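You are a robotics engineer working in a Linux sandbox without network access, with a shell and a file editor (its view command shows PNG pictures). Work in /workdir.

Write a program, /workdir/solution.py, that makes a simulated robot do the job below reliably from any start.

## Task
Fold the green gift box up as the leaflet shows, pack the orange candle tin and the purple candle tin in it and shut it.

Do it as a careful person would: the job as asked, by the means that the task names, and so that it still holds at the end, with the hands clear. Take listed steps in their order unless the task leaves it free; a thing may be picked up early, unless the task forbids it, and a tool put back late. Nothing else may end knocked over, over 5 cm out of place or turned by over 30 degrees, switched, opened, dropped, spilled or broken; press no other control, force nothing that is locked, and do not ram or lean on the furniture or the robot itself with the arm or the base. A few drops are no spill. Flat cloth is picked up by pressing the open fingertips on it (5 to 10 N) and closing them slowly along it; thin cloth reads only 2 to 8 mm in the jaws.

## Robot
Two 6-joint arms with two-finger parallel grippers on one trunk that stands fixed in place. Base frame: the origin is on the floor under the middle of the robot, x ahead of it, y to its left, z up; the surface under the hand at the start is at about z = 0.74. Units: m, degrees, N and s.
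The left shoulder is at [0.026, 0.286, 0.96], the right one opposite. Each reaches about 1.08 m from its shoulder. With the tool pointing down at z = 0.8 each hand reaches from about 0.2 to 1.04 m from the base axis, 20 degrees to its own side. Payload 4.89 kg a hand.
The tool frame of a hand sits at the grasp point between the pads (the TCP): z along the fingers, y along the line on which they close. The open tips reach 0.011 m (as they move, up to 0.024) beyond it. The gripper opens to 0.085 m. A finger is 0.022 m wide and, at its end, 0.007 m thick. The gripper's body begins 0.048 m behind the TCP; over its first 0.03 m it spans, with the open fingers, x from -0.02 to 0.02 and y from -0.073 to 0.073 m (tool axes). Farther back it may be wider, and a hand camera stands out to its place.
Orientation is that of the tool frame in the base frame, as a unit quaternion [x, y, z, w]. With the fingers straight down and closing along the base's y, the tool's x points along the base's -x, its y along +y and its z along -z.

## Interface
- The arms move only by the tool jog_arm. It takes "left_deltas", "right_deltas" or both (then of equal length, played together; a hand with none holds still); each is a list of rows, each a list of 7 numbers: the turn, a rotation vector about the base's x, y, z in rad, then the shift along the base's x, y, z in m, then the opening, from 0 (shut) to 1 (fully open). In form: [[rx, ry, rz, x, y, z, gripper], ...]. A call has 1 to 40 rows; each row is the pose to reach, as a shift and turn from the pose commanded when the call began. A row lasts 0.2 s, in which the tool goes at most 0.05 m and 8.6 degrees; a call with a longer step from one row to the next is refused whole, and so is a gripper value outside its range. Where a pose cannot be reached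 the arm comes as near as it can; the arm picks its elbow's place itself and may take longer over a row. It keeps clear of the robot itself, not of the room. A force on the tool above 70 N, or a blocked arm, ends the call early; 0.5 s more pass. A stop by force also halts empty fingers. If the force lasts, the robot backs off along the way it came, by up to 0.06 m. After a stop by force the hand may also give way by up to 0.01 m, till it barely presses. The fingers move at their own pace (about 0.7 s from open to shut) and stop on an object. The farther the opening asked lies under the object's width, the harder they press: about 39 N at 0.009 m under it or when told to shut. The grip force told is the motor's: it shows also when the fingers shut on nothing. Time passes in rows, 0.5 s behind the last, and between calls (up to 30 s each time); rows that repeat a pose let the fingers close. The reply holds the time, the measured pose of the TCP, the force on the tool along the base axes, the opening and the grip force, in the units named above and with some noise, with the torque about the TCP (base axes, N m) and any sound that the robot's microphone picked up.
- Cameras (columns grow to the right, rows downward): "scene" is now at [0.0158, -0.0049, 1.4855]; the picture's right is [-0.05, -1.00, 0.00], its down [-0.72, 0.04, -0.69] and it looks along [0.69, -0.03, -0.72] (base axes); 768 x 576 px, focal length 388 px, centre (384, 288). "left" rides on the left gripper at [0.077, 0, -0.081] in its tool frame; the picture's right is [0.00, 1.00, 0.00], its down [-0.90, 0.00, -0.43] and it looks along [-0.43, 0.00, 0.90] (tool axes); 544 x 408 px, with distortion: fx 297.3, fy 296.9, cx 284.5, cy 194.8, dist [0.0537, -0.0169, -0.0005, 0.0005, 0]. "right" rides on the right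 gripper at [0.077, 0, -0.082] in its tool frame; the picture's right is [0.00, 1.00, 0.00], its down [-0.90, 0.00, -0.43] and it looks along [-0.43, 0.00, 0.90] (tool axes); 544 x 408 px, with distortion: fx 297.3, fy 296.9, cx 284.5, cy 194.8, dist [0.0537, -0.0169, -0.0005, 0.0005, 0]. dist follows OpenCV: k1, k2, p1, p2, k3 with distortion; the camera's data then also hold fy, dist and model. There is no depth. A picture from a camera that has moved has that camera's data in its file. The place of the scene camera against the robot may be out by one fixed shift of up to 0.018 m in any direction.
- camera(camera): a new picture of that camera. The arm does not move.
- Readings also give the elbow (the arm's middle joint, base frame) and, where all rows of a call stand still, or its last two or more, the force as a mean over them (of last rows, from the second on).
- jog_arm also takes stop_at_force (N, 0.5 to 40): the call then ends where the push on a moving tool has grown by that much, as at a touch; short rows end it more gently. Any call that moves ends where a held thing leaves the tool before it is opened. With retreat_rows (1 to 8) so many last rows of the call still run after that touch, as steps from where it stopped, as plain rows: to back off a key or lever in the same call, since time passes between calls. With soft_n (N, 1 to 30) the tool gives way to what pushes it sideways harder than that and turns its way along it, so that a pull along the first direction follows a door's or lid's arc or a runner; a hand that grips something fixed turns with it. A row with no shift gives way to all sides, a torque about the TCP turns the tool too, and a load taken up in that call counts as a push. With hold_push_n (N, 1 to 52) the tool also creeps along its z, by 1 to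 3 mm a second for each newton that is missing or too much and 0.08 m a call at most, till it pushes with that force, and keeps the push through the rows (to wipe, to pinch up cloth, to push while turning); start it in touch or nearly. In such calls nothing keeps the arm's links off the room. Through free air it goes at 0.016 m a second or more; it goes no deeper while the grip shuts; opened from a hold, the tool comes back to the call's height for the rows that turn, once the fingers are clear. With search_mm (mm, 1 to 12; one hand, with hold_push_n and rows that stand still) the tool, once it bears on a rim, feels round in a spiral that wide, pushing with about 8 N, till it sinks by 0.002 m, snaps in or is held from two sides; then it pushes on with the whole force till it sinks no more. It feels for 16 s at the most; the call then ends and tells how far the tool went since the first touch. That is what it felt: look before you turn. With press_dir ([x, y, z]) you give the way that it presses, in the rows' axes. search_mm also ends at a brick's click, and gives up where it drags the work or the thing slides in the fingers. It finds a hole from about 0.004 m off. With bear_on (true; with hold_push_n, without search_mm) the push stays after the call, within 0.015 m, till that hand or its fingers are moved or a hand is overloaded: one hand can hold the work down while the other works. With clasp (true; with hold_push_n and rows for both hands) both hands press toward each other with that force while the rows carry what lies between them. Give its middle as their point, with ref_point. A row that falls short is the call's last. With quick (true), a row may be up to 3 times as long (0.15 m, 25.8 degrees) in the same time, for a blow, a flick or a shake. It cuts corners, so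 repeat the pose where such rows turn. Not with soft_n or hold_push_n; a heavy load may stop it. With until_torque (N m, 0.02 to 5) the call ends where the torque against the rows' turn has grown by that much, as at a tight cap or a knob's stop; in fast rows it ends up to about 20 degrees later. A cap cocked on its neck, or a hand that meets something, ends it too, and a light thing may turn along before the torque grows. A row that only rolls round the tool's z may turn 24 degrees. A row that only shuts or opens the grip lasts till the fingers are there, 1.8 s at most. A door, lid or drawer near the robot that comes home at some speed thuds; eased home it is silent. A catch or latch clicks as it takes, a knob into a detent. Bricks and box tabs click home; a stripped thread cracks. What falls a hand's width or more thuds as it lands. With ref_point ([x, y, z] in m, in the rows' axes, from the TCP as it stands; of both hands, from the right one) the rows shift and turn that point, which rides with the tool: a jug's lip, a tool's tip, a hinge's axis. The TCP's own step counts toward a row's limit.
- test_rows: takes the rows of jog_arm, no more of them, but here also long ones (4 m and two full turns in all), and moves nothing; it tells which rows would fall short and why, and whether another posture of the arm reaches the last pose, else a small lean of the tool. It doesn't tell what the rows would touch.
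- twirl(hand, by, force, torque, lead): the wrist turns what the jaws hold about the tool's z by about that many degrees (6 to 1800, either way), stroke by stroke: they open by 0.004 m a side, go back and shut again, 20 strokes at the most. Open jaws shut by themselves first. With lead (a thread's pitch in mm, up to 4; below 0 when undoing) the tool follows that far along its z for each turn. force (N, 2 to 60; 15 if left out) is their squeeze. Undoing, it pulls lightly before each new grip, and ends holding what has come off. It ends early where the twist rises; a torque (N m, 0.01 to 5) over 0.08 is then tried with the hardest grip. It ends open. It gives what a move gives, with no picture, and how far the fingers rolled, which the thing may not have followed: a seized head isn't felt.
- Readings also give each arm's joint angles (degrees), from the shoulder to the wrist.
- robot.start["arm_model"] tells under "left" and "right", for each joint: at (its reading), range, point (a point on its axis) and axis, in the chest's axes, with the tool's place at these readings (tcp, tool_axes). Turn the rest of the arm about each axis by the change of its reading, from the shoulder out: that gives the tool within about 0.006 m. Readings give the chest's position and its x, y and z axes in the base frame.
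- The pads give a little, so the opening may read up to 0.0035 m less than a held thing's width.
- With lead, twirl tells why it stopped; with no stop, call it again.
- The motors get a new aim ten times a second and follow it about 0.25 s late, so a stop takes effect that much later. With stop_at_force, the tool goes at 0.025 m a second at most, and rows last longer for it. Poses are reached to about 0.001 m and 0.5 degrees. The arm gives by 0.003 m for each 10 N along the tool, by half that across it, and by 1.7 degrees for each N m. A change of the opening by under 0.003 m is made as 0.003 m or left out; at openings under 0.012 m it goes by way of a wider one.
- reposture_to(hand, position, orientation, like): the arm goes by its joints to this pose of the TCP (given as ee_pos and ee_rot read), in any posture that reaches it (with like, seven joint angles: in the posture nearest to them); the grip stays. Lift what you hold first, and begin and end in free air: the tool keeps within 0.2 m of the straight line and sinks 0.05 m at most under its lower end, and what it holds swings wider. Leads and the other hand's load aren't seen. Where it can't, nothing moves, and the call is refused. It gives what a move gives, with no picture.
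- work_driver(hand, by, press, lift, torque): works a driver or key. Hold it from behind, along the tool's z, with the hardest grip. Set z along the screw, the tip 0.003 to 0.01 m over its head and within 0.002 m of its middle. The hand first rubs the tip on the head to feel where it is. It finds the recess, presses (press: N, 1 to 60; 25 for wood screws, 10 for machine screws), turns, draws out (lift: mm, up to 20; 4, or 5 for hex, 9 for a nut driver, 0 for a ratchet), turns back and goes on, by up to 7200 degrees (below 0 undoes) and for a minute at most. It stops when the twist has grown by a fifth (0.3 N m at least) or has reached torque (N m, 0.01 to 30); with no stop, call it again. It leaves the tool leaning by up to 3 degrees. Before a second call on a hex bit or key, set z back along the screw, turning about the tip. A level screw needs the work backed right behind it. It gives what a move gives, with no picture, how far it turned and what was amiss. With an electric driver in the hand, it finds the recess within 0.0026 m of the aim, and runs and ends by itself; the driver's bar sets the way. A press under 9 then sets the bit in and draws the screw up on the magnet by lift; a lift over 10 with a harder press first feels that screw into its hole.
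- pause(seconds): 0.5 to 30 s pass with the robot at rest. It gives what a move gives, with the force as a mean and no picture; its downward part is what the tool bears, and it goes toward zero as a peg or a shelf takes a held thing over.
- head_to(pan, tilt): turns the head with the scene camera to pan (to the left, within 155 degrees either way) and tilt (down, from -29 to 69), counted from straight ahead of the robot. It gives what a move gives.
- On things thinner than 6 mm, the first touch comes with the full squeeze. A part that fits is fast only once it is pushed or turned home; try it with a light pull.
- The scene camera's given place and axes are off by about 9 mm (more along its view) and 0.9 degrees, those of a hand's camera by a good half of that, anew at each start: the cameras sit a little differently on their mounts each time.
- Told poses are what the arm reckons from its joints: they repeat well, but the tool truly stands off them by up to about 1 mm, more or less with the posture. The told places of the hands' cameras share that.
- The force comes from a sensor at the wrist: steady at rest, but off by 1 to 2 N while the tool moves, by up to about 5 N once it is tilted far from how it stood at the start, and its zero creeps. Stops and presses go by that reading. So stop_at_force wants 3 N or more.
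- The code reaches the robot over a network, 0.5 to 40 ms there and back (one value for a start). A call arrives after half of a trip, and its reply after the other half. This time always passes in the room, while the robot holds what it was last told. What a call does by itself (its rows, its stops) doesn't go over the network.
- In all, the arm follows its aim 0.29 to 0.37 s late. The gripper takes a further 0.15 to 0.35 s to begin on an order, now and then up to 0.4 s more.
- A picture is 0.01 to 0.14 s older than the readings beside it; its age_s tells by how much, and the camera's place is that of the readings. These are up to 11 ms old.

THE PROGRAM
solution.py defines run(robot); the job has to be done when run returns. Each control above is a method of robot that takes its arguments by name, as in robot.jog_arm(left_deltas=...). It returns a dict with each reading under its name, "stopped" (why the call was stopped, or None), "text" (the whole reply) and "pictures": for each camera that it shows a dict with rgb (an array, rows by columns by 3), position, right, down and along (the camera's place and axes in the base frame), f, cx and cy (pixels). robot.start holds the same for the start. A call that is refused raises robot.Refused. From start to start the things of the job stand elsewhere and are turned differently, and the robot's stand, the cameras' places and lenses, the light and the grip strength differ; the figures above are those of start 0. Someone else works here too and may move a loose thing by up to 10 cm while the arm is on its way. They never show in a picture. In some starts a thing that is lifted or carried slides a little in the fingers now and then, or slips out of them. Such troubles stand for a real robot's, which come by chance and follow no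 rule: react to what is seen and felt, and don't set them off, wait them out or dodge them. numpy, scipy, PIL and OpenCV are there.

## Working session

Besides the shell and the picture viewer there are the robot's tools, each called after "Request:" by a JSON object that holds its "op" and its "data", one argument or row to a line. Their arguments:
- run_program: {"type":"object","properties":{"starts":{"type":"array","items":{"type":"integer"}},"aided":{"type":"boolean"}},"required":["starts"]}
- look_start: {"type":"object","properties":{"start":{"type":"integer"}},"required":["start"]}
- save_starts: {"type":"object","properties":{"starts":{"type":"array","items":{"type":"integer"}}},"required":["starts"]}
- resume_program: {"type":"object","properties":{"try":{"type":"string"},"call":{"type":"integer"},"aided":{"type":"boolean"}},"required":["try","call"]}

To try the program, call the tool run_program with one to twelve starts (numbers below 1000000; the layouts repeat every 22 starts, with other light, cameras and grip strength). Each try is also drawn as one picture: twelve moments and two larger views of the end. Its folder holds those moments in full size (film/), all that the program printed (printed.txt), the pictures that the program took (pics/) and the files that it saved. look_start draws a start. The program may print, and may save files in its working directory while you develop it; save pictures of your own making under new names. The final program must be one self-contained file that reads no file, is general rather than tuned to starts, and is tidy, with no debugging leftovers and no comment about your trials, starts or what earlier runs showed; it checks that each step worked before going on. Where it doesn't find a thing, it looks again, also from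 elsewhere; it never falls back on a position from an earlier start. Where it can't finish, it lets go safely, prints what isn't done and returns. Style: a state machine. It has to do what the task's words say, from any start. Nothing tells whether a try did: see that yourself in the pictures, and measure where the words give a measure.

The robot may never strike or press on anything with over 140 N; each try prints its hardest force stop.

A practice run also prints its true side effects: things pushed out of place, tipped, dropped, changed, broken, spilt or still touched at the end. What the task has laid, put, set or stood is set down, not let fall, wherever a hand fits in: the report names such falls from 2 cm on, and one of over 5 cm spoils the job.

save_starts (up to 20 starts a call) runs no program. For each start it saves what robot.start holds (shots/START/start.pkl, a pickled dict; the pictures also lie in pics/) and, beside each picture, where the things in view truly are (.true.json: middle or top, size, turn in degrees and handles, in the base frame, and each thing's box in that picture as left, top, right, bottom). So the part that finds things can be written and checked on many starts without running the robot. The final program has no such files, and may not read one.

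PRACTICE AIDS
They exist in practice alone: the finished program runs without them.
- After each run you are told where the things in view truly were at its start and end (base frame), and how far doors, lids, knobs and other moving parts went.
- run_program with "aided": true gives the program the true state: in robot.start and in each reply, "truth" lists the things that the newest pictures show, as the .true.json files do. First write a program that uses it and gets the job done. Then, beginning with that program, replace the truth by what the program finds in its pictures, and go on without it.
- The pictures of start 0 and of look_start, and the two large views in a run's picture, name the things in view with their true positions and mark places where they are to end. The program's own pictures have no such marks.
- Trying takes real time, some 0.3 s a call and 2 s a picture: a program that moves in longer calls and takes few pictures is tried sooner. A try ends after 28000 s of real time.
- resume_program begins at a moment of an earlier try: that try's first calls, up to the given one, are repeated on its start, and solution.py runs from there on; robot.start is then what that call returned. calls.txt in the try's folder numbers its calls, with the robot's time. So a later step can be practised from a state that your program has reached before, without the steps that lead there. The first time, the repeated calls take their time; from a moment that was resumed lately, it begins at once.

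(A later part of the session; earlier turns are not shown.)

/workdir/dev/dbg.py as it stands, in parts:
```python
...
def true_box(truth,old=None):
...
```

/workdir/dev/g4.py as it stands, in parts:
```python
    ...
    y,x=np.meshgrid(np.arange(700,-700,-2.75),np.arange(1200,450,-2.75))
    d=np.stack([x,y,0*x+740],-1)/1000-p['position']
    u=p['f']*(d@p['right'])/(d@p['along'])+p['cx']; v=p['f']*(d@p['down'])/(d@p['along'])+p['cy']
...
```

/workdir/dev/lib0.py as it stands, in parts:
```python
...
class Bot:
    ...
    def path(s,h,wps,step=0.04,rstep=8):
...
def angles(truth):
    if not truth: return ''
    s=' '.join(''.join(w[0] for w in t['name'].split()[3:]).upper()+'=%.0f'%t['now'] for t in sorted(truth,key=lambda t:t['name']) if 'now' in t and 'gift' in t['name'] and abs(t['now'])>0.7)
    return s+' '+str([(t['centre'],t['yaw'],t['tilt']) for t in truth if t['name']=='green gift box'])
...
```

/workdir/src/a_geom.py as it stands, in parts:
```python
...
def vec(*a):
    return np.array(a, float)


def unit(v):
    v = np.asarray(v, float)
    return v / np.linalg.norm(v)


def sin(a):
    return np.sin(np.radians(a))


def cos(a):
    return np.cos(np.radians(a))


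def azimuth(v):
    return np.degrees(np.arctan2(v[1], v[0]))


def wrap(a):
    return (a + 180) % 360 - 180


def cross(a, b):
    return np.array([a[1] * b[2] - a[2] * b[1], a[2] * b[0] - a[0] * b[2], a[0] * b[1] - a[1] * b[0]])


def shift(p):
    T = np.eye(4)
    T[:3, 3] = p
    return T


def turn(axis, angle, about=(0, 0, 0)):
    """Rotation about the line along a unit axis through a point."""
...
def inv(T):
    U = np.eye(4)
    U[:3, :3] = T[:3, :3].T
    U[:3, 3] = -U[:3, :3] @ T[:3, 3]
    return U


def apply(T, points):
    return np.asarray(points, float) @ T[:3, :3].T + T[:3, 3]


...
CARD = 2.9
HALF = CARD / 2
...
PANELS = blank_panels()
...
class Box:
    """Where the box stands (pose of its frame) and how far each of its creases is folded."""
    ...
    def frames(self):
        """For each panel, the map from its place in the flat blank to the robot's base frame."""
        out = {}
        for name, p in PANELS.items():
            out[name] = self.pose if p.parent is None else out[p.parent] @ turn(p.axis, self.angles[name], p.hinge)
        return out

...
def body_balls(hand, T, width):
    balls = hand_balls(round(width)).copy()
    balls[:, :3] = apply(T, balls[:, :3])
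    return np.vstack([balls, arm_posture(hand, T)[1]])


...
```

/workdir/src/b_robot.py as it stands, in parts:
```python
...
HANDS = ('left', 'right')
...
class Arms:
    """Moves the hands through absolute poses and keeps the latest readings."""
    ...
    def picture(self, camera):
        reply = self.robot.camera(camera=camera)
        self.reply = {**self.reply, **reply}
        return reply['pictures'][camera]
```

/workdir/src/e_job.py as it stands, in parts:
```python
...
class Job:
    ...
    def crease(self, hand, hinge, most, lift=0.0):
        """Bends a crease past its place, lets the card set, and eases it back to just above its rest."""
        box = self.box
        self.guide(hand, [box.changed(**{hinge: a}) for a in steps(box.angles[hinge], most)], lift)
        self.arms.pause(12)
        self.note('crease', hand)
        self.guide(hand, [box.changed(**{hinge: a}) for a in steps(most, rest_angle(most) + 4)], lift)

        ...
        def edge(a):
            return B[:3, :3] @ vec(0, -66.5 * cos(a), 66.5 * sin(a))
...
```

View /workdir/pics/top.png

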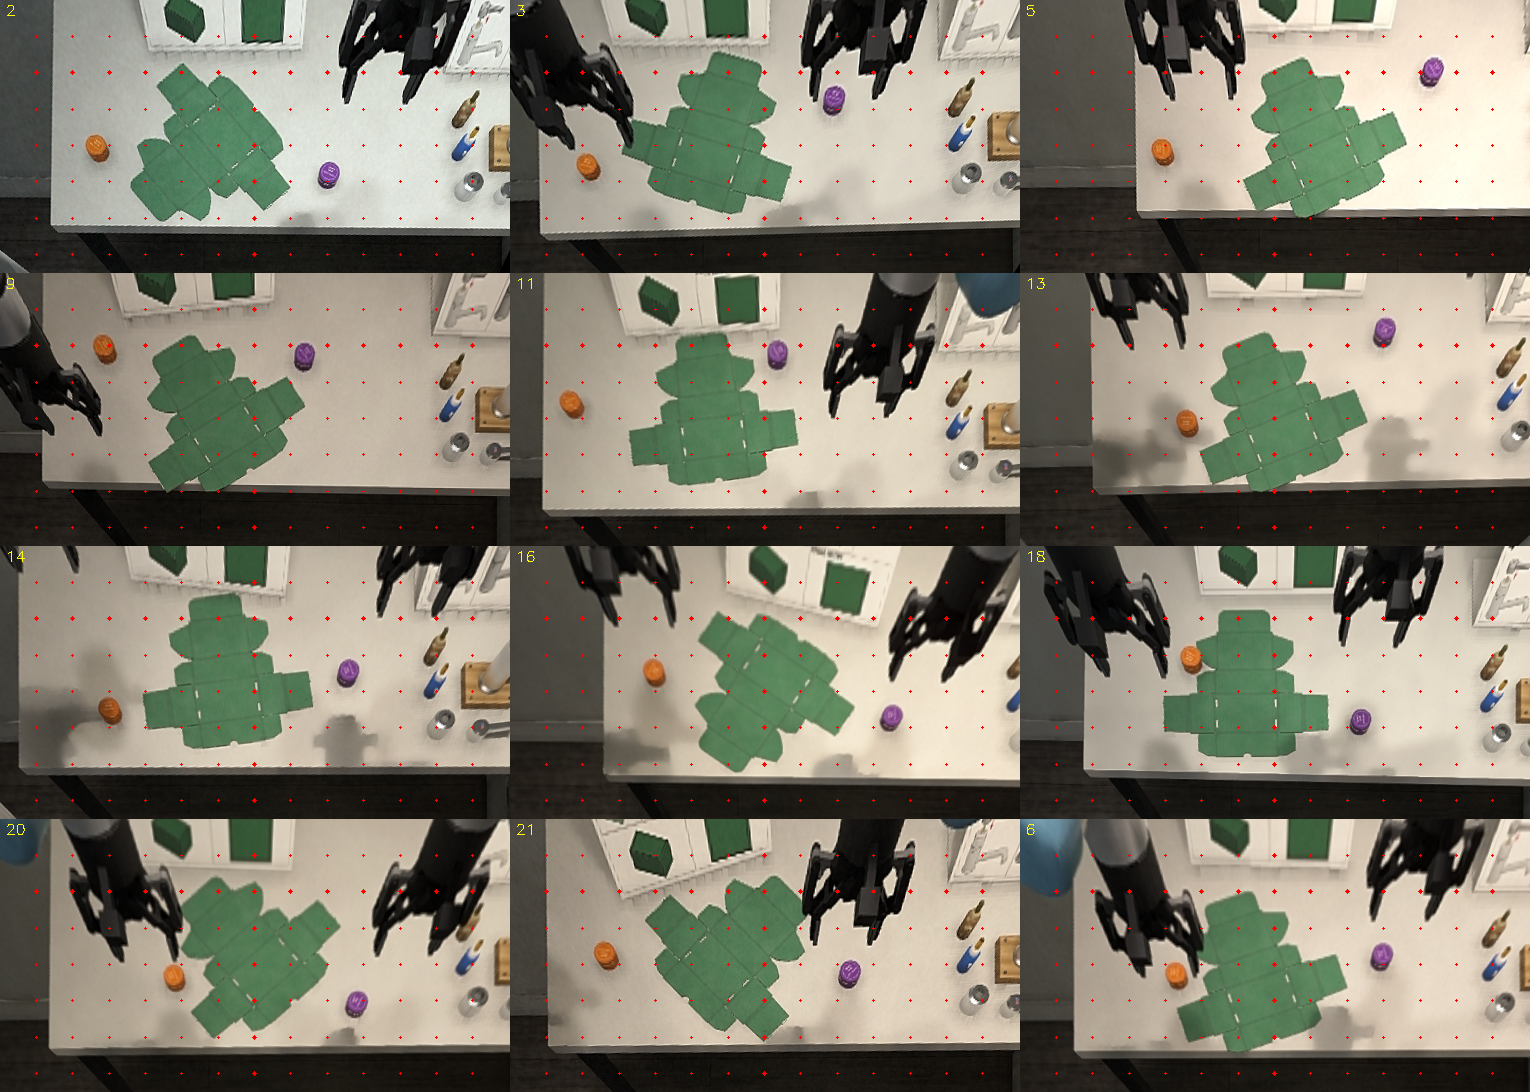

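```bash
cd /workdir; cat > src/c_see.py <<'E'


# ------------------------------------------------------------------ pictures

TABLE = 740.0
TIN_RADIUS, TIN_HEIGHT = 27.5, 22.0
TIN_HUES = {'orange': 24.0, 'purple': 282.0}


def sample(image, pixels):
    pixels = np.asarray(pixels, np.float32)
    return cv2.remap(image, pixels[..., 0], pixels[..., 1], cv2.INTER_LINEAR, borderMode=cv2.BORDER_REPLICATE)


def square(n):
    return np.ones((n, n), np.uint8)


def small_motion(d):
    """Pose from a shift and a rotation vector in degrees."""
    T = shift(d[:3])
    T[:3, :3] = Rotation.from_rotvec(d[3:], degrees=True).as_matrix()
    return T


class View:
    """A picture, the place of its camera, and the parts of the robot that may hide things in it."""

    def __init__(self, camera, picture, blockers, mounts):
        self.camera, self.blockers, self.mounts = camera, blockers, mounts
        self.told = shift(1000 * np.array(picture['position']))
        self.told[:3, :3] = np.column_stack([picture[k] for k in ('right', 'down', 'along')])
        self.focal = vec(picture['f'], picture.get('fy', picture['f']))
        self.centre = vec(picture['cx'], picture['cy'])
        self.lens = np.array(picture.get('dist', np.zeros(5)), float)
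        rgb = cv2.GaussianBlur(np.asarray(picture['rgb'], np.float32), (0, 0), 0.6)
        pale = rgb[(rgb.min(2) > 90) & (rgb.min(2) > 0.72 * rgb.max(2)) & (rgb.max(2) < 250)]
        white = np.median(pale, axis=0) if len(pale) > 2000 else np.ones(3, np.float32)
        self.rgb = rgb * (white.mean() / white)
        self.size = vec(rgb.shape[1], rgb.shape[0])

    @property
    def pose(self):
        return self.told @ small_motion(self.mounts[self.camera])

    @cached_property
    def green(self):
        """Above 0 on the card and below 0 off it; 0 lies midway through a blurred edge."""
        r, g, b = cv2.split(self.rgb)
        excess = g - (r + b) / 2
        sure = (np.minimum(g - r, g - b) > 0.15 * (g + 15)).astype(np.uint8)
        level = cv2.dilate(excess * sure, square(5))
        soft = np.where(level > 0, np.clip(2 * excess / (level + 1e-3) - 1, -1, 1), -1).astype(np.float32)
        return np.maximum(soft, cv2.erode(sure, square(3)) * np.float32(2) - 1)

    def pixels(self, local):
        x, y = np.moveaxis(np.clip(local[..., :2] / np.maximum(local[..., 2:], 5), -3, 3), -1, 0)
        k1, k2, p1, p2, k3 = self.lens
        r = np.minimum(x * x + y * y, 1.6)
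        gain = 1 + r * (k1 + r * (k2 + r * k3))
        return self.centre + self.focal * np.stack([x * gain + 2 * p1 * x * y + p2 * (r + 2 * x * x),
                                                    y * gain + p1 * (r + 2 * y * y) + 2 * p2 * x * y], -1)

    def project(self, points):
        return self.pixels(apply(inv(self.pose), points))

    def on_plane(self, pixels, z):
        """Where the rays through pixels meet the level z."""
        K = np.array([[self.focal[0], 0, self.centre[0]], [0, self.focal[1], self.centre[1]], [0, 0, 1]])
        flat = cv2.undistortPoints(np.array(pixels, float).reshape(-1, 1, 2), K, self.lens)[:, 0]
        T = self.pose
        rays = np.column_stack([flat, np.ones(len(flat))]) @ T[:3, :3].T
        return T[:3, 3] + rays * ((z - T[2, 3]) / np.minimum(rays[:, 2], -0.05))[:, None]

    def shows(self, points):
        """Which points lie in the picture and are not behind the robot."""
        T = self.pose
        local = apply(inv(T), points)
        px = self.pixels(local)
        seen = (local[:, 2] > 60) & (px > 4).all(1) & (px < self.size - 5).all(1)
        rays, centres = points[seen] - T[:3, 3], self.blockers[:, :3] - T[:3, 3]
        length = np.linalg.norm(rays, axis=1)[:, None]
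        along = np.minimum(rays / length @ centres.T, length)
        off = (centres ** 2).sum(1) - 2 * along * (rays / length @ centres.T) + along ** 2
        seen[seen] = ~((along > 0) & (off < (self.blockers[:, 3] * 1.15 + 3) ** 2)).any(1)
        return seen

    def top_view(self, image, xs, ys, z=TABLE):
        """The picture as a map of the level z, with rows along xs and columns along ys."""
        grid = np.stack(np.broadcast_arrays(xs[:, None], ys, z), -1)
        return sample(image, self.project(grid))


def find_edge(view):
    """Frame on the table's near edge, with x pointing into the table."""
    xs, ys = np.arange(380, 820.0), np.arange(-400, 330.0, 10)
    top = view.top_view(view.rgb[..., 0], xs, ys)
    profiles = {}
    for slope in np.arange(-0.12, 0.12, 0.004):
        rows = np.arange(len(xs))[:, None] + slope * ys
        profiles[slope] = np.percentile(sample(top, np.stack(np.broadcast_arrays(np.arange(len(ys)), rows), -1)), 60, axis=1)
    slope = max(profiles, key=lambda s: (np.maximum(profiles[s][4:] - profiles[s][:-4], 0) ** 2).sum())
    level = profiles[slope]
    x = xs[np.argmax(level > 0.74 * np.percentile(level, 90))]
    if not 400 < x < 760:
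        return None
    return shift((x, 0, TABLE)) @ turn(Z, -np.degrees(np.arctan(slope)))


def find_tin(view, colour, near=None, within=160.0):
    """Middle of the tin of that colour if the picture shows it whole, and the share of it that shows."""
    hue, saturation, value = cv2.split(cv2.cvtColor(view.rgb / np.float32(255), cv2.COLOR_RGB2HSV))
    least, spread = (0.62, 11) if colour == 'orange' else (0.33, 25)
    mask = (np.abs(wrap(hue - TIN_HUES[colour])) < spread) & (saturation > least) & (value > 0.1)
    mask = cv2.morphologyEx(mask.astype(np.uint8), cv2.MORPH_CLOSE, square(3))
    rim = np.array([(TIN_RADIUS * cos(a), TIN_RADIUS * sin(a), z * TIN_HEIGHT) for a in range(0, 360, 15) for z in (-0.5, 0.5)])
    best = (None, 0.0)
    for contour in cv2.findContours(cv2.morphologyEx(mask, cv2.MORPH_OPEN, square(3)), cv2.RETR_EXTERNAL, cv2.CHAIN_APPROX_NONE)[0]:
        seen = cv2.moments(cv2.convexHull(contour))
        if seen['m00'] < 30:
            continue
        middle = vec(seen['m10'], seen['m01']) / seen['m00']
        p = view.on_plane([middle], TABLE + TIN_HEIGHT / 2)[0]
        whole = cv2.moments(cv2.convexHull(view.project(p + rim).astype(np.float32)))
        p = view.on_plane([middle + view.project(p) - vec(whole['m10'], whole['m01']) / whole['m00']], p[2])[0]
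        share = (seen['m00'] + cv2.arcLength(contour, True) / 2) / whole['m00']
        plausible = np.linalg.norm(p[:2] - near) < within if near is not None else 450 < p[0] < 1150 and -560 < p[1] < 700
        if plausible and best[1] < share < 1.35:
            best = (p[:2], share)
    return best


# ------------------------------------------------------------------ fitting the box to pictures

HINGES = [name for name, p in PANELS.items() if p.parent]


def hangs_on(name, hinge):
    return name == hinge or PANELS[name].parent is not None and hangs_on(PANELS[name].parent, hinge)


@lru_cache(None)
def outline_points(name):
    """Points along a panel's outline and their outward normals, without the tabs and the thumb notch."""
    corners, points, normals = PANELS[name].corners, [], []
    for a, b in zip(corners, np.roll(corners, -1, 0)):
        n = int(np.linalg.norm(b - a) / 6)
        for p in (a + (b - a) * (k + 0.5) / n for k in range(n)):
            if not (abs(p[0]) > 225 and 13 < abs(p[1]) < 43 or abs(p[0]) < 14 and p[1] < -120):
                points.append(p)
                normals.append(cross(unit(b - a), Z))
    return np.array(points), np.array(normals)


def first_hit(box, eye, points):
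    """How far along the way from the eye to each point the ray first meets card (1 = at the point)."""
    nearest = np.full(len(points), np.inf)
    for name, T in box.frames.items():
        e, q = apply(inv(T), eye), apply(inv(T), points)
        a = PANELS[name].outline
        inward = (np.roll(a, -1, 0) - a)[:, ::-1] * (-1, 1)
        for face in (-HALF, HALF):
            t = (face - e[2]) / (q[:, 2] - e[2] + 1e-9)
            xy = e[:2] + t[:, None] * (q[:, :2] - e[:2])
            hit = (t > 0) & (xy @ inward.T >= (a * inward).sum(1)).all(1)
            nearest[hit] = np.minimum(nearest[hit], t[hit])
    return nearest


def contour(box, view):
    """Points where the picture should pass from a green face to something else: panel, place, outward normal."""
    eye, parts = view.pose[:3, 3], []
    for i, (name, T) in enumerate(box.frames.items()):
        points, normals = outline_points(name)
        face = T[:3, 2] * np.sign((eye - T[:3, 3]) @ T[:3, 2])
        parts.append(np.column_stack([np.full(len(points), i), apply(T, points) + HALF * face,
                                      normals @ T[:3, :3].T, np.tile(face, (len(points), 1))]))
    data = np.vstack(parts)
    data = data[view.shows(data[:, 1:4])]
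    panel, points, normals, faces = data[:, 0].astype(int), data[:, 1:4], data[:, 4:7], data[:, 7:]
    distance = np.linalg.norm(eye - points, axis=1)[:, None]
    back, pixel = (eye - points) / distance, distance / view.focal[0]
    across = np.cross(np.cross(faces, normals), back)
    across *= np.sign((across * normals).sum(1))[:, None] / (np.linalg.norm(across, axis=1)[:, None] + 1e-9)
    visible = (first_hit(box, eye, points - 1.5 * pixel * across) > 1 - 14 / distance[:, 0]) & ((faces * back).sum(1) > 0.15)
    alone = np.isinf(first_hit(box, eye, points + 2 * pixel * across)) & np.isinf(first_hit(box, eye, points + 5 * pixel * across))
    cut = ((CARD * (normals * back).sum(1) > 1.3 * pixel[:, 0])
           & (first_hit(box, eye, points + 3.5 * normals) > 1 + 3 / distance[:, 0]))
    keep = visible & (alone | cut)
    return panel[keep], points[keep], (across * pixel)[keep]


def edge_offsets(view, points, across, span):
    """Pixels and image normals of contour points, and how far out the nearest end of the green lies."""
    px = view.project(points)
    normals = view.project(points + across) - px
    normals /= np.linalg.norm(normals, axis=1)[:, None]
    ts = np.arange(-span, span + 0.1, 0.5)
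    profile = sample(view.green, px[:, None] + ts[:, None] * normals[:, None])
    a, b = profile[:, :-1], profile[:, 1:]
    crossings = np.where((a > 0) & (b <= 0), ts[:-1] + 0.5 * a / np.maximum(a - b, 1e-6), np.inf)
    return px, normals, crossings[np.arange(len(px)), np.abs(crossings).argmin(1)]


def fit_box(box, views, spread, pose_spread, mount_spread=None, spans=(16, 10, 6, 4, 3, 3)):
    """Refines a box, and perhaps the cameras' mounts, by its contours; the spreads weigh the first guess.

    Returns the box, the share of its contour that was found, and the uncertainty of each crease.
    """
    cameras = list(mount_spread or ())
    prior = np.concatenate([pose_spread, [spread[h] for h in HINGES]] + [mount_spread[c] for c in cameras])
    mounts, guess = views[0].mounts, box
    x = np.concatenate([np.zeros(6 + len(HINGES))] + [mounts[c] for c in cameras])
    carries = np.array([[hangs_on(name, h) for h in HINGES] for name in PANELS])
    found, normal = 0.0, np.diag(prior ** -2.0)
    for span in spans:
        rows, misses = [np.zeros((0, len(x)))], [np.zeros(0)]
        for view in views:
            panel, points, across = contour(box, view)
            if len(points) < 3:
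                continue
            px, normals, offsets = edge_offsets(view, points, across, span)
            pull = np.column_stack([((view.project(points + 0.1 * e) - px) * normals).sum(1) / 0.1 for e in np.eye(3)])
            J = np.zeros((len(points), len(x)))
            J[:, :3], J[:, 3:6] = pull, np.radians(np.cross(points - box.pose[:3, 3], pull))
            for k, h in enumerate(HINGES):
                T, p = box.frames[h], PANELS[h]
                J[:, 6 + k] = carries[panel, k] * np.radians(np.cross(points - apply(T, p.hinge), pull) @ T[:3, :3] @ p.axis)
            if view.camera in cameras:
                k, T = 6 + len(HINGES) + 6 * cameras.index(view.camera), view.pose
                J[:, k:k + 6] = -np.hstack([pull @ T[:3, :3], np.radians(np.cross(points - T[:3, 3], pull)) @ T[:3, :3]])
            rows.append(J)
            misses.append(offsets)
        J, miss = np.vstack(rows), np.concatenate(misses)
        found = np.sum(np.abs(miss) < 1.5) / max(len(miss), 30)
        J, miss = J[np.isfinite(miss)], miss[np.isfinite(miss)]
        step = np.zeros(len(x))
        for scale in (span / 2, span / 3, span / 4):
            weights = 1 / (1 + ((miss - J @ step) / scale) ** 2) ** 2 / (scale + 0.75) ** 2
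            normal = J.T @ (J * weights[:, None]) + np.diag(prior ** -2.0)
            step = np.linalg.solve(normal, J.T @ (weights * miss) - x / prior ** 2)
        x += step
        pose = small_motion(x[:6])
        pose[:3, :3], pose[:3, 3] = pose[:3, :3] @ guess.pose[:3, :3], pose[:3, 3] + guess.pose[:3, 3]
        box = Box(pose, {h: guess.angles[h] + x[6 + k] for k, h in enumerate(HINGES)})
        for k, c in enumerate(cameras):
            mounts[c] = x[6 + len(HINGES) + 6 * k:][:6].copy()
    return box, found, dict(zip(HINGES, np.sqrt(np.diag(np.linalg.inv(normal)))[6:]))


@lru_cache(None)
def face_points(name):
    """A grid of points on a panel, away from its outline."""
    p = PANELS[name]
    grid = np.array([(u, v) for u in np.arange(p.low[0] + 8, p.high[0], 12) for v in np.arange(p.low[1] + 8, p.high[1], 12)])
    inside = [cv2.pointPolygonTest(p.outline.astype(np.float32), tuple(q), True) > 3 for q in grid]
    return np.column_stack([grid[inside], np.zeros(sum(inside))])


def card_points(box):
    return np.vstack([apply(T, face_points(name)) for name, T in box.frames.items()])


def find_blank(view):
    """First guess at the pose of the flat blank: the largest green patch on the table, at its best turn."""
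    xs, ys, cell = np.arange(400, 1250.0, 4), np.arange(-700, 700.0, 4), 4
    green = (view.top_view(view.green, xs, ys) > 0).astype(np.uint8)
    count, labels, stats, middles = cv2.connectedComponentsWithStats(cv2.morphologyEx(green, cv2.MORPH_CLOSE, square(3)))
    points = card_points(Box(np.eye(4)))
    k = 1 + np.argmax(stats[1:, cv2.CC_STAT_AREA]) if count > 1 else 0
    if k == 0 or stats[k, cv2.CC_STAT_AREA] * cell ** 2 < 50000:
        return None
    middle, patch = vec(xs[0], ys[0], 0) + cell * vec(*middles[k][::-1], 0), (labels == k).astype(np.float32)
    poses = [shift(middle + (dx, dy, TABLE + HALF)) @ turn(Z, yaw) @ shift(-points.mean(0))
             for yaw in range(0, 360, 4) for dx in (-12, 0, 12) for dy in (-12, 0, 12)]
    return Box(max(poses, key=lambda T: sample(patch, (apply(T, points)[None, :, 1::-1] - (ys[0], xs[0])) / cell).sum()))
E
cat > mk.sh <<'E'
#!/bin/sh
cd /workdir; cat src/a_geom.py src/b_robot.py src/c_see.py src/d_plan.py src/e_job.py dev/dbg.py dev/truthjob.py "$@" > solution.py; python3 -c "import ast;ast.parse(open('/workdir/solution.py').read())"
E
sed -i '/^TIN_RADIUS, TIN_HEIGHT/d' src/e_job.py; ./mk.sh
cat > dev/p1.py <<'E'
import sys; sys.path.insert(0,'/workdir')
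from solution import *
import json,time
for i in map(int,sys.argv[1:]):
    s=pickle.load(open(f'shots/{i}/start.pkl','rb')); tr=json.load(open(f'shots/{i}/pics/000_scene.true.json'))['things']
    class R: start=s
    A=Arms(R); bl=np.vstack([body_balls(h,*A.aim[h]) for h in HANDS])
    m={'scene':np.zeros(6)}; t=time.time()
    v=View('scene',s['pictures']['scene'],bl,m)
    b=find_blank(v); tb=true_box(tr)
    if b is None: print(i,'none'); continue
    b,f,u=fit_box(b,[v],dict.fromkeys(HINGES,.1),vec(50,50,.1,.05,.05,20))
    e0=(b.pose[:2,3]-tb.pose[:2,3],wrap(azimuth(b.pose[:3,0])-azimuth(tb.pose[:3,0])))
    b2,f2,u=fit_box(Box(tb.pose),[v],dict.fromkeys(HINGES,.1),vec(.1,.1,.1,.05,.05,.3),{'scene':vec(15,15,15,1,1,1)})
    E=find_edge(v); tins=[1000*np.array(t['centre'][:2]) for t in tr if t['name']=='candle tin']
    out=[]
    for c in TIN_HUES:
        p,sh=find_tin(v,c); out.append('%s %.2f'%(None if p is None else min((p-t for t in tins),key=np.linalg.norm),sh))
    print(i,e0[0],'%.1f f%.2f f%.2f'%(e0[1],f,f2),m['scene'],'edge %.0f %.1f'%(E[0,3],azimuth(E[:3,0])),*out,'%.1fs'%(time.time()-t))
E
python3 dev/p1.py $(seq 0 39)
```

```text
0 [13.6 20.9] 0.7 f0.99 f1.00 [15.4  0.7  0.2 -0.4  0.4  0.4] edge 575 0.2 [1.1 0. ] 0.74 [ 7.5 -2.5] 0.71 0.4s
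1 [16.2 -9. ] -0.0 f0.94 f0.99 [-7.   7.8  6.3 -0.2 -0.2  0. ] edge 577 -0.0 [0.6 0.6] 0.78 [ 8.  -0.7] 0.67 0.4s
2 [  1.2 -21. ] -0.3 f1.00 f1.00 [-14.8   0.2  -0.8   0.1  -0.3  -0.2] edge 577 -0.0 [3.3 0.2] 0.78 [ 4.5 -1.1] 0.84 0.3s
3 [ -1.  -12.5] 1.5 f0.88 f1.00 [-1.6  1.  20.2  0.1 -0.2  1.4] edge 577 -0.0 [ 0.8 -0.4] 0.79 [ 5.5 -0.6] 0.82 0.4s
4 [-21.5  -4.8] -0.1 f1.00 f1.00 [-9.3 -5.3 21.3  0.5 -0.   0.1] edge 577 -0.0 [ 0.2 -1.1] 0.80 [2.9 0.8] 0.79 0.4s
5 [-0.3  1.8] 0.4 f0.99 f1.00 [-2.6 -5.6 -5.1 -0.2  0.2  0.2] edge 625 -0.0 [2.1 0.2] 0.82 [ 3.4 -0.5] 0.79 0.4s
6 [-8.7  9.8] 0.1 f0.99 f1.00 [ 5.9 -3.9 15.9  0.1  0.2  0.1] edge 573 0.2 [2.1 2.2] 0.68 [ 7.4 -3.7] 0.67 0.4s
7 [-29.5   3.7] -0.5 f0.97 f1.00 [ 1.6 -8.6  8.9  0.7  0.1 -0.4] edge 576 -0.0 [ 2.8 -1.3] 0.77 [ 4.4 -0.2] 0.74 0.4s
8 [13.8 -6. ] -0.8 f0.98 f1.00 [-1.7  3.3  3.5 -0.3 -0.4 -0.5] edge 576 -0.0 [1.3 0.6] 0.79 [3.8 0.1] 0.79 0.4s
9 [-6.4  1.6] -0.8 f1.00 f1.00 [-1.8 -4.7  0.4  0.1  0.  -0.7] edge 625 0.5 [1.8 0. ] 0.76 [6.6 0.1] 0.67 0.4s
10 [-23.8  -8.8] -0.2 f0.50 f1.00 [-0.6 -6.2 -8.8  0.7 -0.4 -0.2] edge 572 1.4 [ 2.  -0.2] 0.74 [ 7.9 -2.4] 0.62 0.4s
11 [-22.9 -22.8] 0.3 f1.00 f1.00 [-12.8  -5.9  19.6   0.6  -0.3   0.2] edge 576 -0.0 [1.2 1.8] 0.76 [ 4.  -0.5] 0.74 0.4s
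12 [ 35.2 -14.1] -0.2 f0.89 f0.99 [ -5.7   7.7 -17.1  -0.9  -0.1  -0.3] edge 576 -0.0 [1.5 0.4] 0.77 [2.2 0.5] 0.75 0.4s
13 [-2.  16.2] 1.1 f0.99 f1.00 [9.1 4.7 9.6 0.3 0.4 0.9] edge 623 -0.0 [1.8 1.1] 0.78 [ 5.2 -1.8] 0.72 0.4s
14 [19.2 10.8] -0.3 f0.97 f0.99 [ 6.5 15.7 -2.1  0.1  0.1 -0.2] edge 576 0.2 [ 0.2 -1.4] 0.79 [ 7.4 -0.6] 0.69 0.4s
15 [-15.9  17.6] -0.9 f0.91 f1.00 [  5.3 -12.   19.8  -0.2   0.7  -0.9] edge 575 -0.0 [1.2 0.5] 0.78 [ 5.4 -1.7] 0.69 0.4s
16 [-7.3  4.2] -0.5 f1.00 f1.00 [-0.7 -3.8  7.7  0.   0.3 -0.6] edge 575 0.2 [2.5 0.8] 0.70 [ 5.6 -3.7] 0.67 0.4s
17 [ 5.5 -2.7] -0.7 f1.00 f1.00 [-5.5  0.7 -5.7 -0.2  0.1 -0.6] edge 573 -0.0 [2.  0.8] 0.73 [ 4.9 -1.8] 0.70 0.4s
18 [-0.6 -7.6] -1.3 f0.95 f0.97 [-7.4  3.5 -8.2  0.3 -0.  -1.1] edge 576 0.2 [ 2.  -0.1] 0.74 [ 4.6 -1. ] 0.72 0.4s
19 [19.6  4.5] 0.1 f0.86 f1.00 [ 8.2 13.9  8.2 -0.1 -0.3  0.4] edge 626 -0.2 [ 3.7 -0.2] 0.80 [ 3.4 -1.9] 0.80 0.4s
20 [  2.5 -17.2] 0.3 f0.98 f0.99 [ 1.9  1.4  6.6 -0.  -1.   0.6] edge 575 -0.0 [3.8 1.8] 0.70 [ 6.4 -3.7] 0.66 0.4s
21 [11.5 11.5] 0.3 f0.67 f0.99 [-0.9 -2.8 18.2 -0.6  0.3  0.5] edge 576 -0.2 [ 2.2 -1.6] 0.82 [3.3 1.1] 0.78 0.4s
22 [51.1 15.3] 1.0 f0.67 f0.99 [ 10.7  13.8 -12.9  -1.1   0.6   0.2] edge 574 -0.5 [4.5 1.1] 0.66 [ 1.5 -1.4] 0.72 0.3s
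23 [ 13.3 -24.3] -0.6 f0.99 f0.99 [ -6.    9.5 -12.9   0.1  -1.   -0.2] edge 573 2.3 [ 0.9 -0.2] 0.80 [7.4 0.8] 0.73 0.4s
24 [28.1  7.3] -0.5 f0.94 f1.00 [ 2.1  7.1 -9.2 -0.7  0.1 -0.2] edge 577 -0.0 [0.2 0.3] 0.75 [ 8.9 -2. ] 0.68 0.4s
25 [-22.5   1.9] -0.2 f0.96 f0.99 [  1.4 -12.8  -2.9   0.2   0.2  -0.1] edge 575 -0.0 [0.7 0.2] 0.71 [ 6.9 -1.7] 0.65 0.4s
26 [  2.6 -14.3] -0.0 f1.00 f1.00 [ -6.5   9.5 -10.1   0.4  -0.4   0.1] edge 576 -0.0 [ 2.7 -0.3] 0.73 [ 3.1 -0.8] 0.74 0.4s
27 [ 14.9 -21.9] 0.9 f0.66 f1.00 [-6.3 -0.9 13.3 -0.5 -0.4  0.5] edge 625 -0.0 [ 0.5 -0.5] 0.83 [4.3 0. ] 0.78 0.4s
28 [-22.9 -11.2] -0.6 f0.69 f1.00 [-2.2 -3.9  0.9  0.9 -0.5 -0.3] edge 574 -0.0 [3.2 1.4] 0.71 [ 7.9 -3.7] 0.64 0.4s
29 [24.8 -3.6] 1.3 f0.65 f0.99 [-4.2  2.2  8.9 -0.8  0.3  0.9] edge 576 -0.0 [0.2 3. ] 0.67 [ 6.3 -0.9] 0.74 0.4s
30 [-0.9 12.1] 0.0 f1.00 f1.00 [12.2  4.2  1.9  0.2  0.   0.1] edge 576 -0.0 [-1.2  8.8] 0.48 [ 5.2 -1.3] 0.70 0.4s
31 [-11.7 -17. ] -0.3 f0.74 f1.00 [ -3.6   2.3 -10.4   0.8  -0.7   0.1] edge 627 -0.0 [2.8 2.3] 0.69 [ 6.9 -1.4] 0.61 0.4s
32 [-8.   3.5] -0.8 f1.00 f1.00 [ 7.8  4.9 -4.1  0.6 -0.4 -0.4] edge 576 -0.0 [ 0.9 -0.2] 0.72 [ 7.7 -1.8] 0.73 0.4s
33 [14.2 21.7] 1.4 f0.98 f0.98 [ 12.7   7.  -12.2  -0.3   0.4   1. ] edge 574 -0.0 [0.9 0.2] 0.67 [6.7 0.3] 0.71 0.4s
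34 [-10.7 -14.8] 0.9 f0.99 f0.99 [-3.5 -6.1  3.8  0.1 -0.4  0.9] edge 575 -0.0 [1.3 1.4] 0.71 [ 6.1 -2.1] 0.73 0.4s
35 [20.4 13.5] -0.6 f0.99 f1.00 [10.7  5.3 -5.7 -0.4  0.1 -0.5] edge 610 6.8 [1.8 1.6] 0.72 [ 7.5 -2.3] 0.56 0.4s
36 [ 18.  -11.4] 0.7 f0.98 f1.00 [-8.5  5.2 -3.1 -0.4 -0.2  0.4] edge 575 -0.0 [0.6 0.6] 0.78 [ 7.2 -1.8] 0.69 0.4s
37 [17.7 23.3] 0.7 f0.99 f1.00 [ 4.9 10.4 -4.2 -0.2  1.   0.3] edge 574 -0.0 [0.9 0.6] 0.74 [ 5.2 -2.4] 0.71 0.4s
38 [-12.9 -11.1] -0.6 f0.96 f0.98 [ -3.7  -5.2 -10.8   0.3  -0.3  -0.3] edge 573 -0.0 [1.8 0.4] 0.66 [ 5.7 -3.6] 0.64 0.4s
39 [ 8.8 -7.4] 0.8 f0.89 f1.00 [-10.2   4.8  15.3  -0.2   0.4   0.4] edge 574 -0.0 [1.1 2.7] 0.74 [ 5.3 -2.3] 0.62 0.4s
```

```bash
cd /workdir; ls; wc -l src/*.py dev/dbg.py dev/truthjob.py dev/fake.py; cat mk.sh; cat src/a_geom.py
```

```text
dev
mk.sh
pics
runs
shots
solution.py
src
start0
  264 src/a_geom.py
  107 src/b_robot.py
  276 src/c_see.py
  127 src/d_plan.py
  353 src/e_job.py
   47 dev/dbg.py
   23 dev/truthjob.py
   27 dev/fake.py
 1224 total
#!/bin/sh
cd /workdir; cat src/a_geom.py src/b_robot.py src/c_see.py src/d_plan.py src/e_job.py dev/dbg.py dev/truthjob.py "$@" > solution.py; python3 -c "import ast;ast.parse(open('/workdir/solution.py').read())"
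"""Fold the green gift box, pack the two candle tins in it and shut it.

Lengths are in mm and angles in degrees, except at the robot's interface.
The box frame has u to the right, v toward the lid and z up; its origin is the
middle of the base, in the mid-plane of the card.
"""
import re
from functools import cached_property, lru_cache

import cv2
import numpy as np
from scipy.spatial.distance import cdist
from scipy.spatial.transform import Rotation

# ------------------------------------------------------------------ geometry

X, Y, Z = np.eye(3)


def vec(*a):
    return np.array(a, float)


def unit(v):
    v = np.asarray(v, float)
    return v / np.linalg.norm(v)


def sin(a):
    return np.sin(np.radians(a))


def cos(a):
    return np.cos(np.radians(a))


def azimuth(v):
    return np.degrees(np.arctan2(v[1], v[0]))


def wrap(a):
    return (a + 180) % 360 - 180


def cross(a, b):
    return np.array([a[1] * b[2] - a[2] * b[1], a[2] * b[0] - a[0] * b[2], a[0] * b[1] - a[1] * b[0]])


def shift(p):
    T = np.eye(4)
    T[:3, 3] = p
    return T


def turn(axis, angle, about=(0, 0, 0)):
    """Rotation about the line along a unit axis through a point."""
    x, y, z = axis
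    K = np.array([[0, -z, y], [z, 0, -x], [-y, x, 0]])
    T = np.eye(4)
    T[:3, :3] += sin(angle) * K + (1 - cos(angle)) * K @ K
    T[:3, 3] = about - T[:3, :3] @ about
    return T


def frame(p, z, x):
    """Pose at p with its z axis along z and its x axis as near as can be to x."""
    z = unit(z)
    x = unit(x - z * np.dot(x, z))
    T = shift(p)
    T[:3, :3] = np.column_stack([x, cross(z, x), z])
    return T


def inv(T):
    U = np.eye(4)
    U[:3, :3] = T[:3, :3].T
    U[:3, 3] = -U[:3, :3] @ T[:3, 3]
    return U


def apply(T, points):
    return np.asarray(points, float) @ T[:3, :3].T + T[:3, 3]


def rotvec(A, B):
    """Rotation vector (rad, base axes) that takes pose A's axes to pose B's."""
    return Rotation.from_matrix(B[:3, :3] @ A[:3, :3].T).as_rotvec()


def blend(A, B, t):
    T = shift(A[:3, 3] + t * (B[:3, 3] - A[:3, 3]))
    T[:3, :3] = Rotation.from_rotvec(t * rotvec(A, B)).as_matrix() @ A[:3, :3]
    return T


# ------------------------------------------------------------------ the box

CARD = 2.9
HALF = CARD / 2


class Panel:
    """A convex piece of the blank, hinged to its parent. `out` points from the hinge into it."""

    def __init__(self, parent, hinge, out, outline):
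        self.parent, self.hinge, self.out = parent, vec(*hinge, 0), vec(*out, 0)
        self.axis = cross(self.out, Z)
        pts = np.array(outline, float)
        if np.sum(pts[:, 0] * np.roll(pts[:, 1], -1) - pts[:, 1] * np.roll(pts[:, 0], -1)) < 0:
            pts = pts[::-1]
        self.outline = pts
        self.corners = np.column_stack([pts, np.zeros(len(pts))])
        self.low, self.high = self.corners.min(0) - HALF, self.corners.max(0) + HALF


def blank_panels():
    def both(half):
        return half + [(-u, v) for u, v in half[::-1]]

    panels = {
        'base': Panel(None, (0, 0), (1, 0), both([(88.3, -54), (88.3, 54)])),
        'front': Panel('base', (0, -54), (0, -1), both([(85, -120.5), (85, -54)])),
        'back': Panel('base', (0, 54), (0, 1), both([(85, 54), (85, 121.2)])),
        'lid': Panel('back', (0, 121.2), (0, 1), both([(76.5, 121.2), (76.5, 225.5)])),
        'tuck': Panel('lid', (0, 225.5), (0, 1),
                      both([(71, 225.5), (71, 262), (69, 272), (63.5, 280), (56, 284.3), (47, 285.5)])),
    }
    ear = [(85, 57), (130, 57), (133.5, 61), (133.5, 103), (109, 116.3), (85, 118)]
    wing = [(76.5, 123), (88, 126), (100, 132), (110, 140), (121, 151.5), (133.5, 168.5), (133.5, 198), (76.5, 218)]
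    for s, side in ((1, 'R'), (-1, 'L')):
        def add(name, parent, u, outline):
            panels[name + side] = Panel(parent, (s * u, 0), (s, 0), [(s * a, b) for a, b in outline])
        add('frontear', 'front', 85, [(u, -v) for u, v in ear])
        add('backear', 'back', 85, ear)
        add('wing', 'lid', 76.5, wing)
        add('outer', 'base', 88.3, [(88.3, -55), (155.3, -55), (155.3, 55), (88.3, 55)])
        add('top', 'outer' + side, 155.3, [(155.3, -51), (162.1, -51), (162.1, 51), (155.3, 51)])
        add('inner', 'top' + side, 162.1, [(162.1, -51), (225.5, -47.7), (225.5, 47.7), (162.1, 51)])
    return panels


PANELS = blank_panels()
SIDE = {1: 'R', -1: 'L'}


class Box:
    """Where the box stands (pose of its frame) and how far each of its creases is folded."""

    def __init__(self, pose, angles=None):
        self.pose = pose
        self.angles = {name: 0.0 for name in PANELS}
        self.angles.update(angles or {})

    def changed(self, pose=None, **angles):
        return Box(self.pose if pose is None else pose, {**self.angles, **angles})

    @cached_property
    def frames(self):
        """For each panel, the map from its place in the flat blank to the robot's base frame."""
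        out = {}
        for name, p in PANELS.items():
            out[name] = self.pose if p.parent is None else out[p.parent] @ turn(p.axis, self.angles[name], p.hinge)
        return out

    def clearance(self, balls, skip=(), far=40.0):
        """Gap between balls and the card, or `far` if it is wider."""
        for name, T in self.frames.items():
            if name not in skip:
                panel = PANELS[name]
                q = (balls[:, :3] - T[:3, 3]) @ T[:3, :3]
                near = (np.maximum(panel.low - q, q - panel.high).max(1) - balls[:, 3]) < far
                if near.any():
                    far = min(far, (panel_distance(panel, q[near]) - balls[near, 3]).min())
        return far


def panel_distance(panel, q):
    a = panel.outline
    e = np.roll(a, -1, 0) - a
    d = q[:, None, :2] - a
    t = np.clip((d * e).sum(2) / (e * e).sum(1), 0, 1)
    flat = np.linalg.norm(d - t[..., None] * e, axis=2).min(1)
    flat[(e[:, 0] * d[..., 1] - e[:, 1] * d[..., 0] >= 0).all(1)] = 0
    return np.hypot(flat, np.maximum(np.abs(q[:, 2]) - HALF, 0))


# ------------------------------------------------------------------ hands and arms

OPEN = 85.0
SHOULDER = vec(60, -420, 960)
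JOINT_LOW, JOINT_HIGH = vec(-170, -95, 2, -66, -170, -175), vec(170, 112, 164, 273, 170, 175)


def reach(width):
    """How far the fingertips stand beyond the TCP at an opening."""
    return np.sqrt(57.5 ** 2 - (width / 2 - 5.7) ** 2) - 33.5


@lru_cache(None)
def hand_balls(width):
    """The gripper and its camera as balls (x, y, z, radius) in the tool frame."""
    d, h = reach(width), width / 2
    knuckle = vec(52 + 0.13 * width, -64 - 0.1 * width)
    finger = [(x, h + 3.5, d - z, 3.5) for x in (-7.5, 0, 7.5) for z in (3.5, 12, 22, 32)]
    finger += [(x, h + 8, d - z, r) for x in (-4, 4) for z, r in ((10, 4), (20, 5), (31, 6.5))]
    finger += [(x, h + y, d - z, 7) for x in (-7, 7) for y, z in ((7, 44), (16, 47.5), (25, 51))]
    for t in (0, 0.33, 0.66):
        finger += [(x, (h + 7) * (1 - t) + 13.2 * t, (d - 44) * (1 - t) - 77.5 * t, 7) for x in (-13, 13)]
    for t in (0.33, 0.66, 1):
        finger += [(x, *(vec(h + 25, d - 51) * (1 - t) + knuckle * t), 9) for x in (-5, 5)]
    finger += [(0, *(knuckle * 0.5 + vec(30.6, -84) * 0.5), 13)]
    balls = finger + [(x, -y, z, r) for x, y, z, r in finger]
    balls += [(x, y, -60, 11) for x in (-9, 9) for y in (-10, 10)]
    balls += [(0, y, -85, 24) for y in (-20, 0, 20)] + [(0, 0, -112, 38), (0, 0, -140, 39)]
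    balls += [(-42, y, z, 16) for y in (-10, 10) for z in (-98, -113)]
    balls += [(50, 0, -120, 14)] + [(80, y, -98, 21) for y in (-10, 10)]
    return np.array(balls, float)


MIRROR = np.diag([1.0, -1, 1, 1])


def arm_posture(hand, T):
    """Joint angles, arm balls and the reach to spare for a tool pose (wrist not flipped)."""
    if hand == 'left':
        T = MIRROR @ T @ MIRROR
    x, z = T[:3, 0], T[:3, 2]
    wrist = T[:3, 3] - 242 * z
    w = wrist - SHOULDER
    q1 = azimuth(w) - np.degrees(np.arcsin(min(1, 134 / np.hypot(w[0], w[1]))))
    e, n = vec(cos(q1), sin(q1), 0), vec(-sin(q1), cos(q1), 0)
    link = unit(cross(z, n))
    bend = wrist - 100 * link
    r, h = (bend - SHOULDER) @ e, bend[2] - SHOULDER[2]
    span = np.hypot(r, h)
    q3 = np.degrees(np.arccos(np.clip((span ** 2 - 425 ** 2 - 392 ** 2) / (2 * 425 * 392), -1, 1)))
    q2 = azimuth((h, r)) - azimuth((425 + 392 * cos(q3), 392 * sin(q3)))
    q4 = q2 + q3 + azimuth((link @ e, link[2]))
    q5 = np.degrees(np.arccos(np.clip(z @ n, -1, 1)))
    q6 = azimuth((-x @ link, -x @ cross(z, link)))
    elbow = SHOULDER + 425 * (e * sin(q2) + Z * cos(q2))
    chain = [(elbow + 138 * n, elbow + 7 * n, 62, 3), (elbow + 7 * n, bend - 127 * n, 46, 9),
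             (bend - 160 * n, bend + 20 * n, 44, 6), (bend - 20 * link, wrist, 44, 4),
             (wrist - 20 * z, wrist + 70 * z, 42, 4)]
    balls = np.vstack([np.column_stack([np.linspace(a, b, k), np.full(k, rad)]) for a, b, rad, k in chain])
    if hand == 'left':
        balls[:, 1] *= -1
    return vec(q1, q2, q3, q4, q5, q6), balls, 817 - span


def posture_margin(q, spare):
    """Roughly the degrees left before a joint's end, a stretched elbow or the wrist's singularity."""
    return min((q - JOINT_LOW).min(), (JOINT_HIGH - q).min(), spare - 5, q[4] - 18, 162 - q[4])


def body_balls(hand, T, width):
    balls = hand_balls(round(width)).copy()
    balls[:, :3] = apply(T, balls[:, :3])
    return np.vstack([balls, arm_posture(hand, T)[1]])


def gap(a, b):
    """Clearance between two sets of balls."""
    return (cdist(a[:, :3], b[:, :3]) - a[:, None, 3] - b[:, 3]).min()
```

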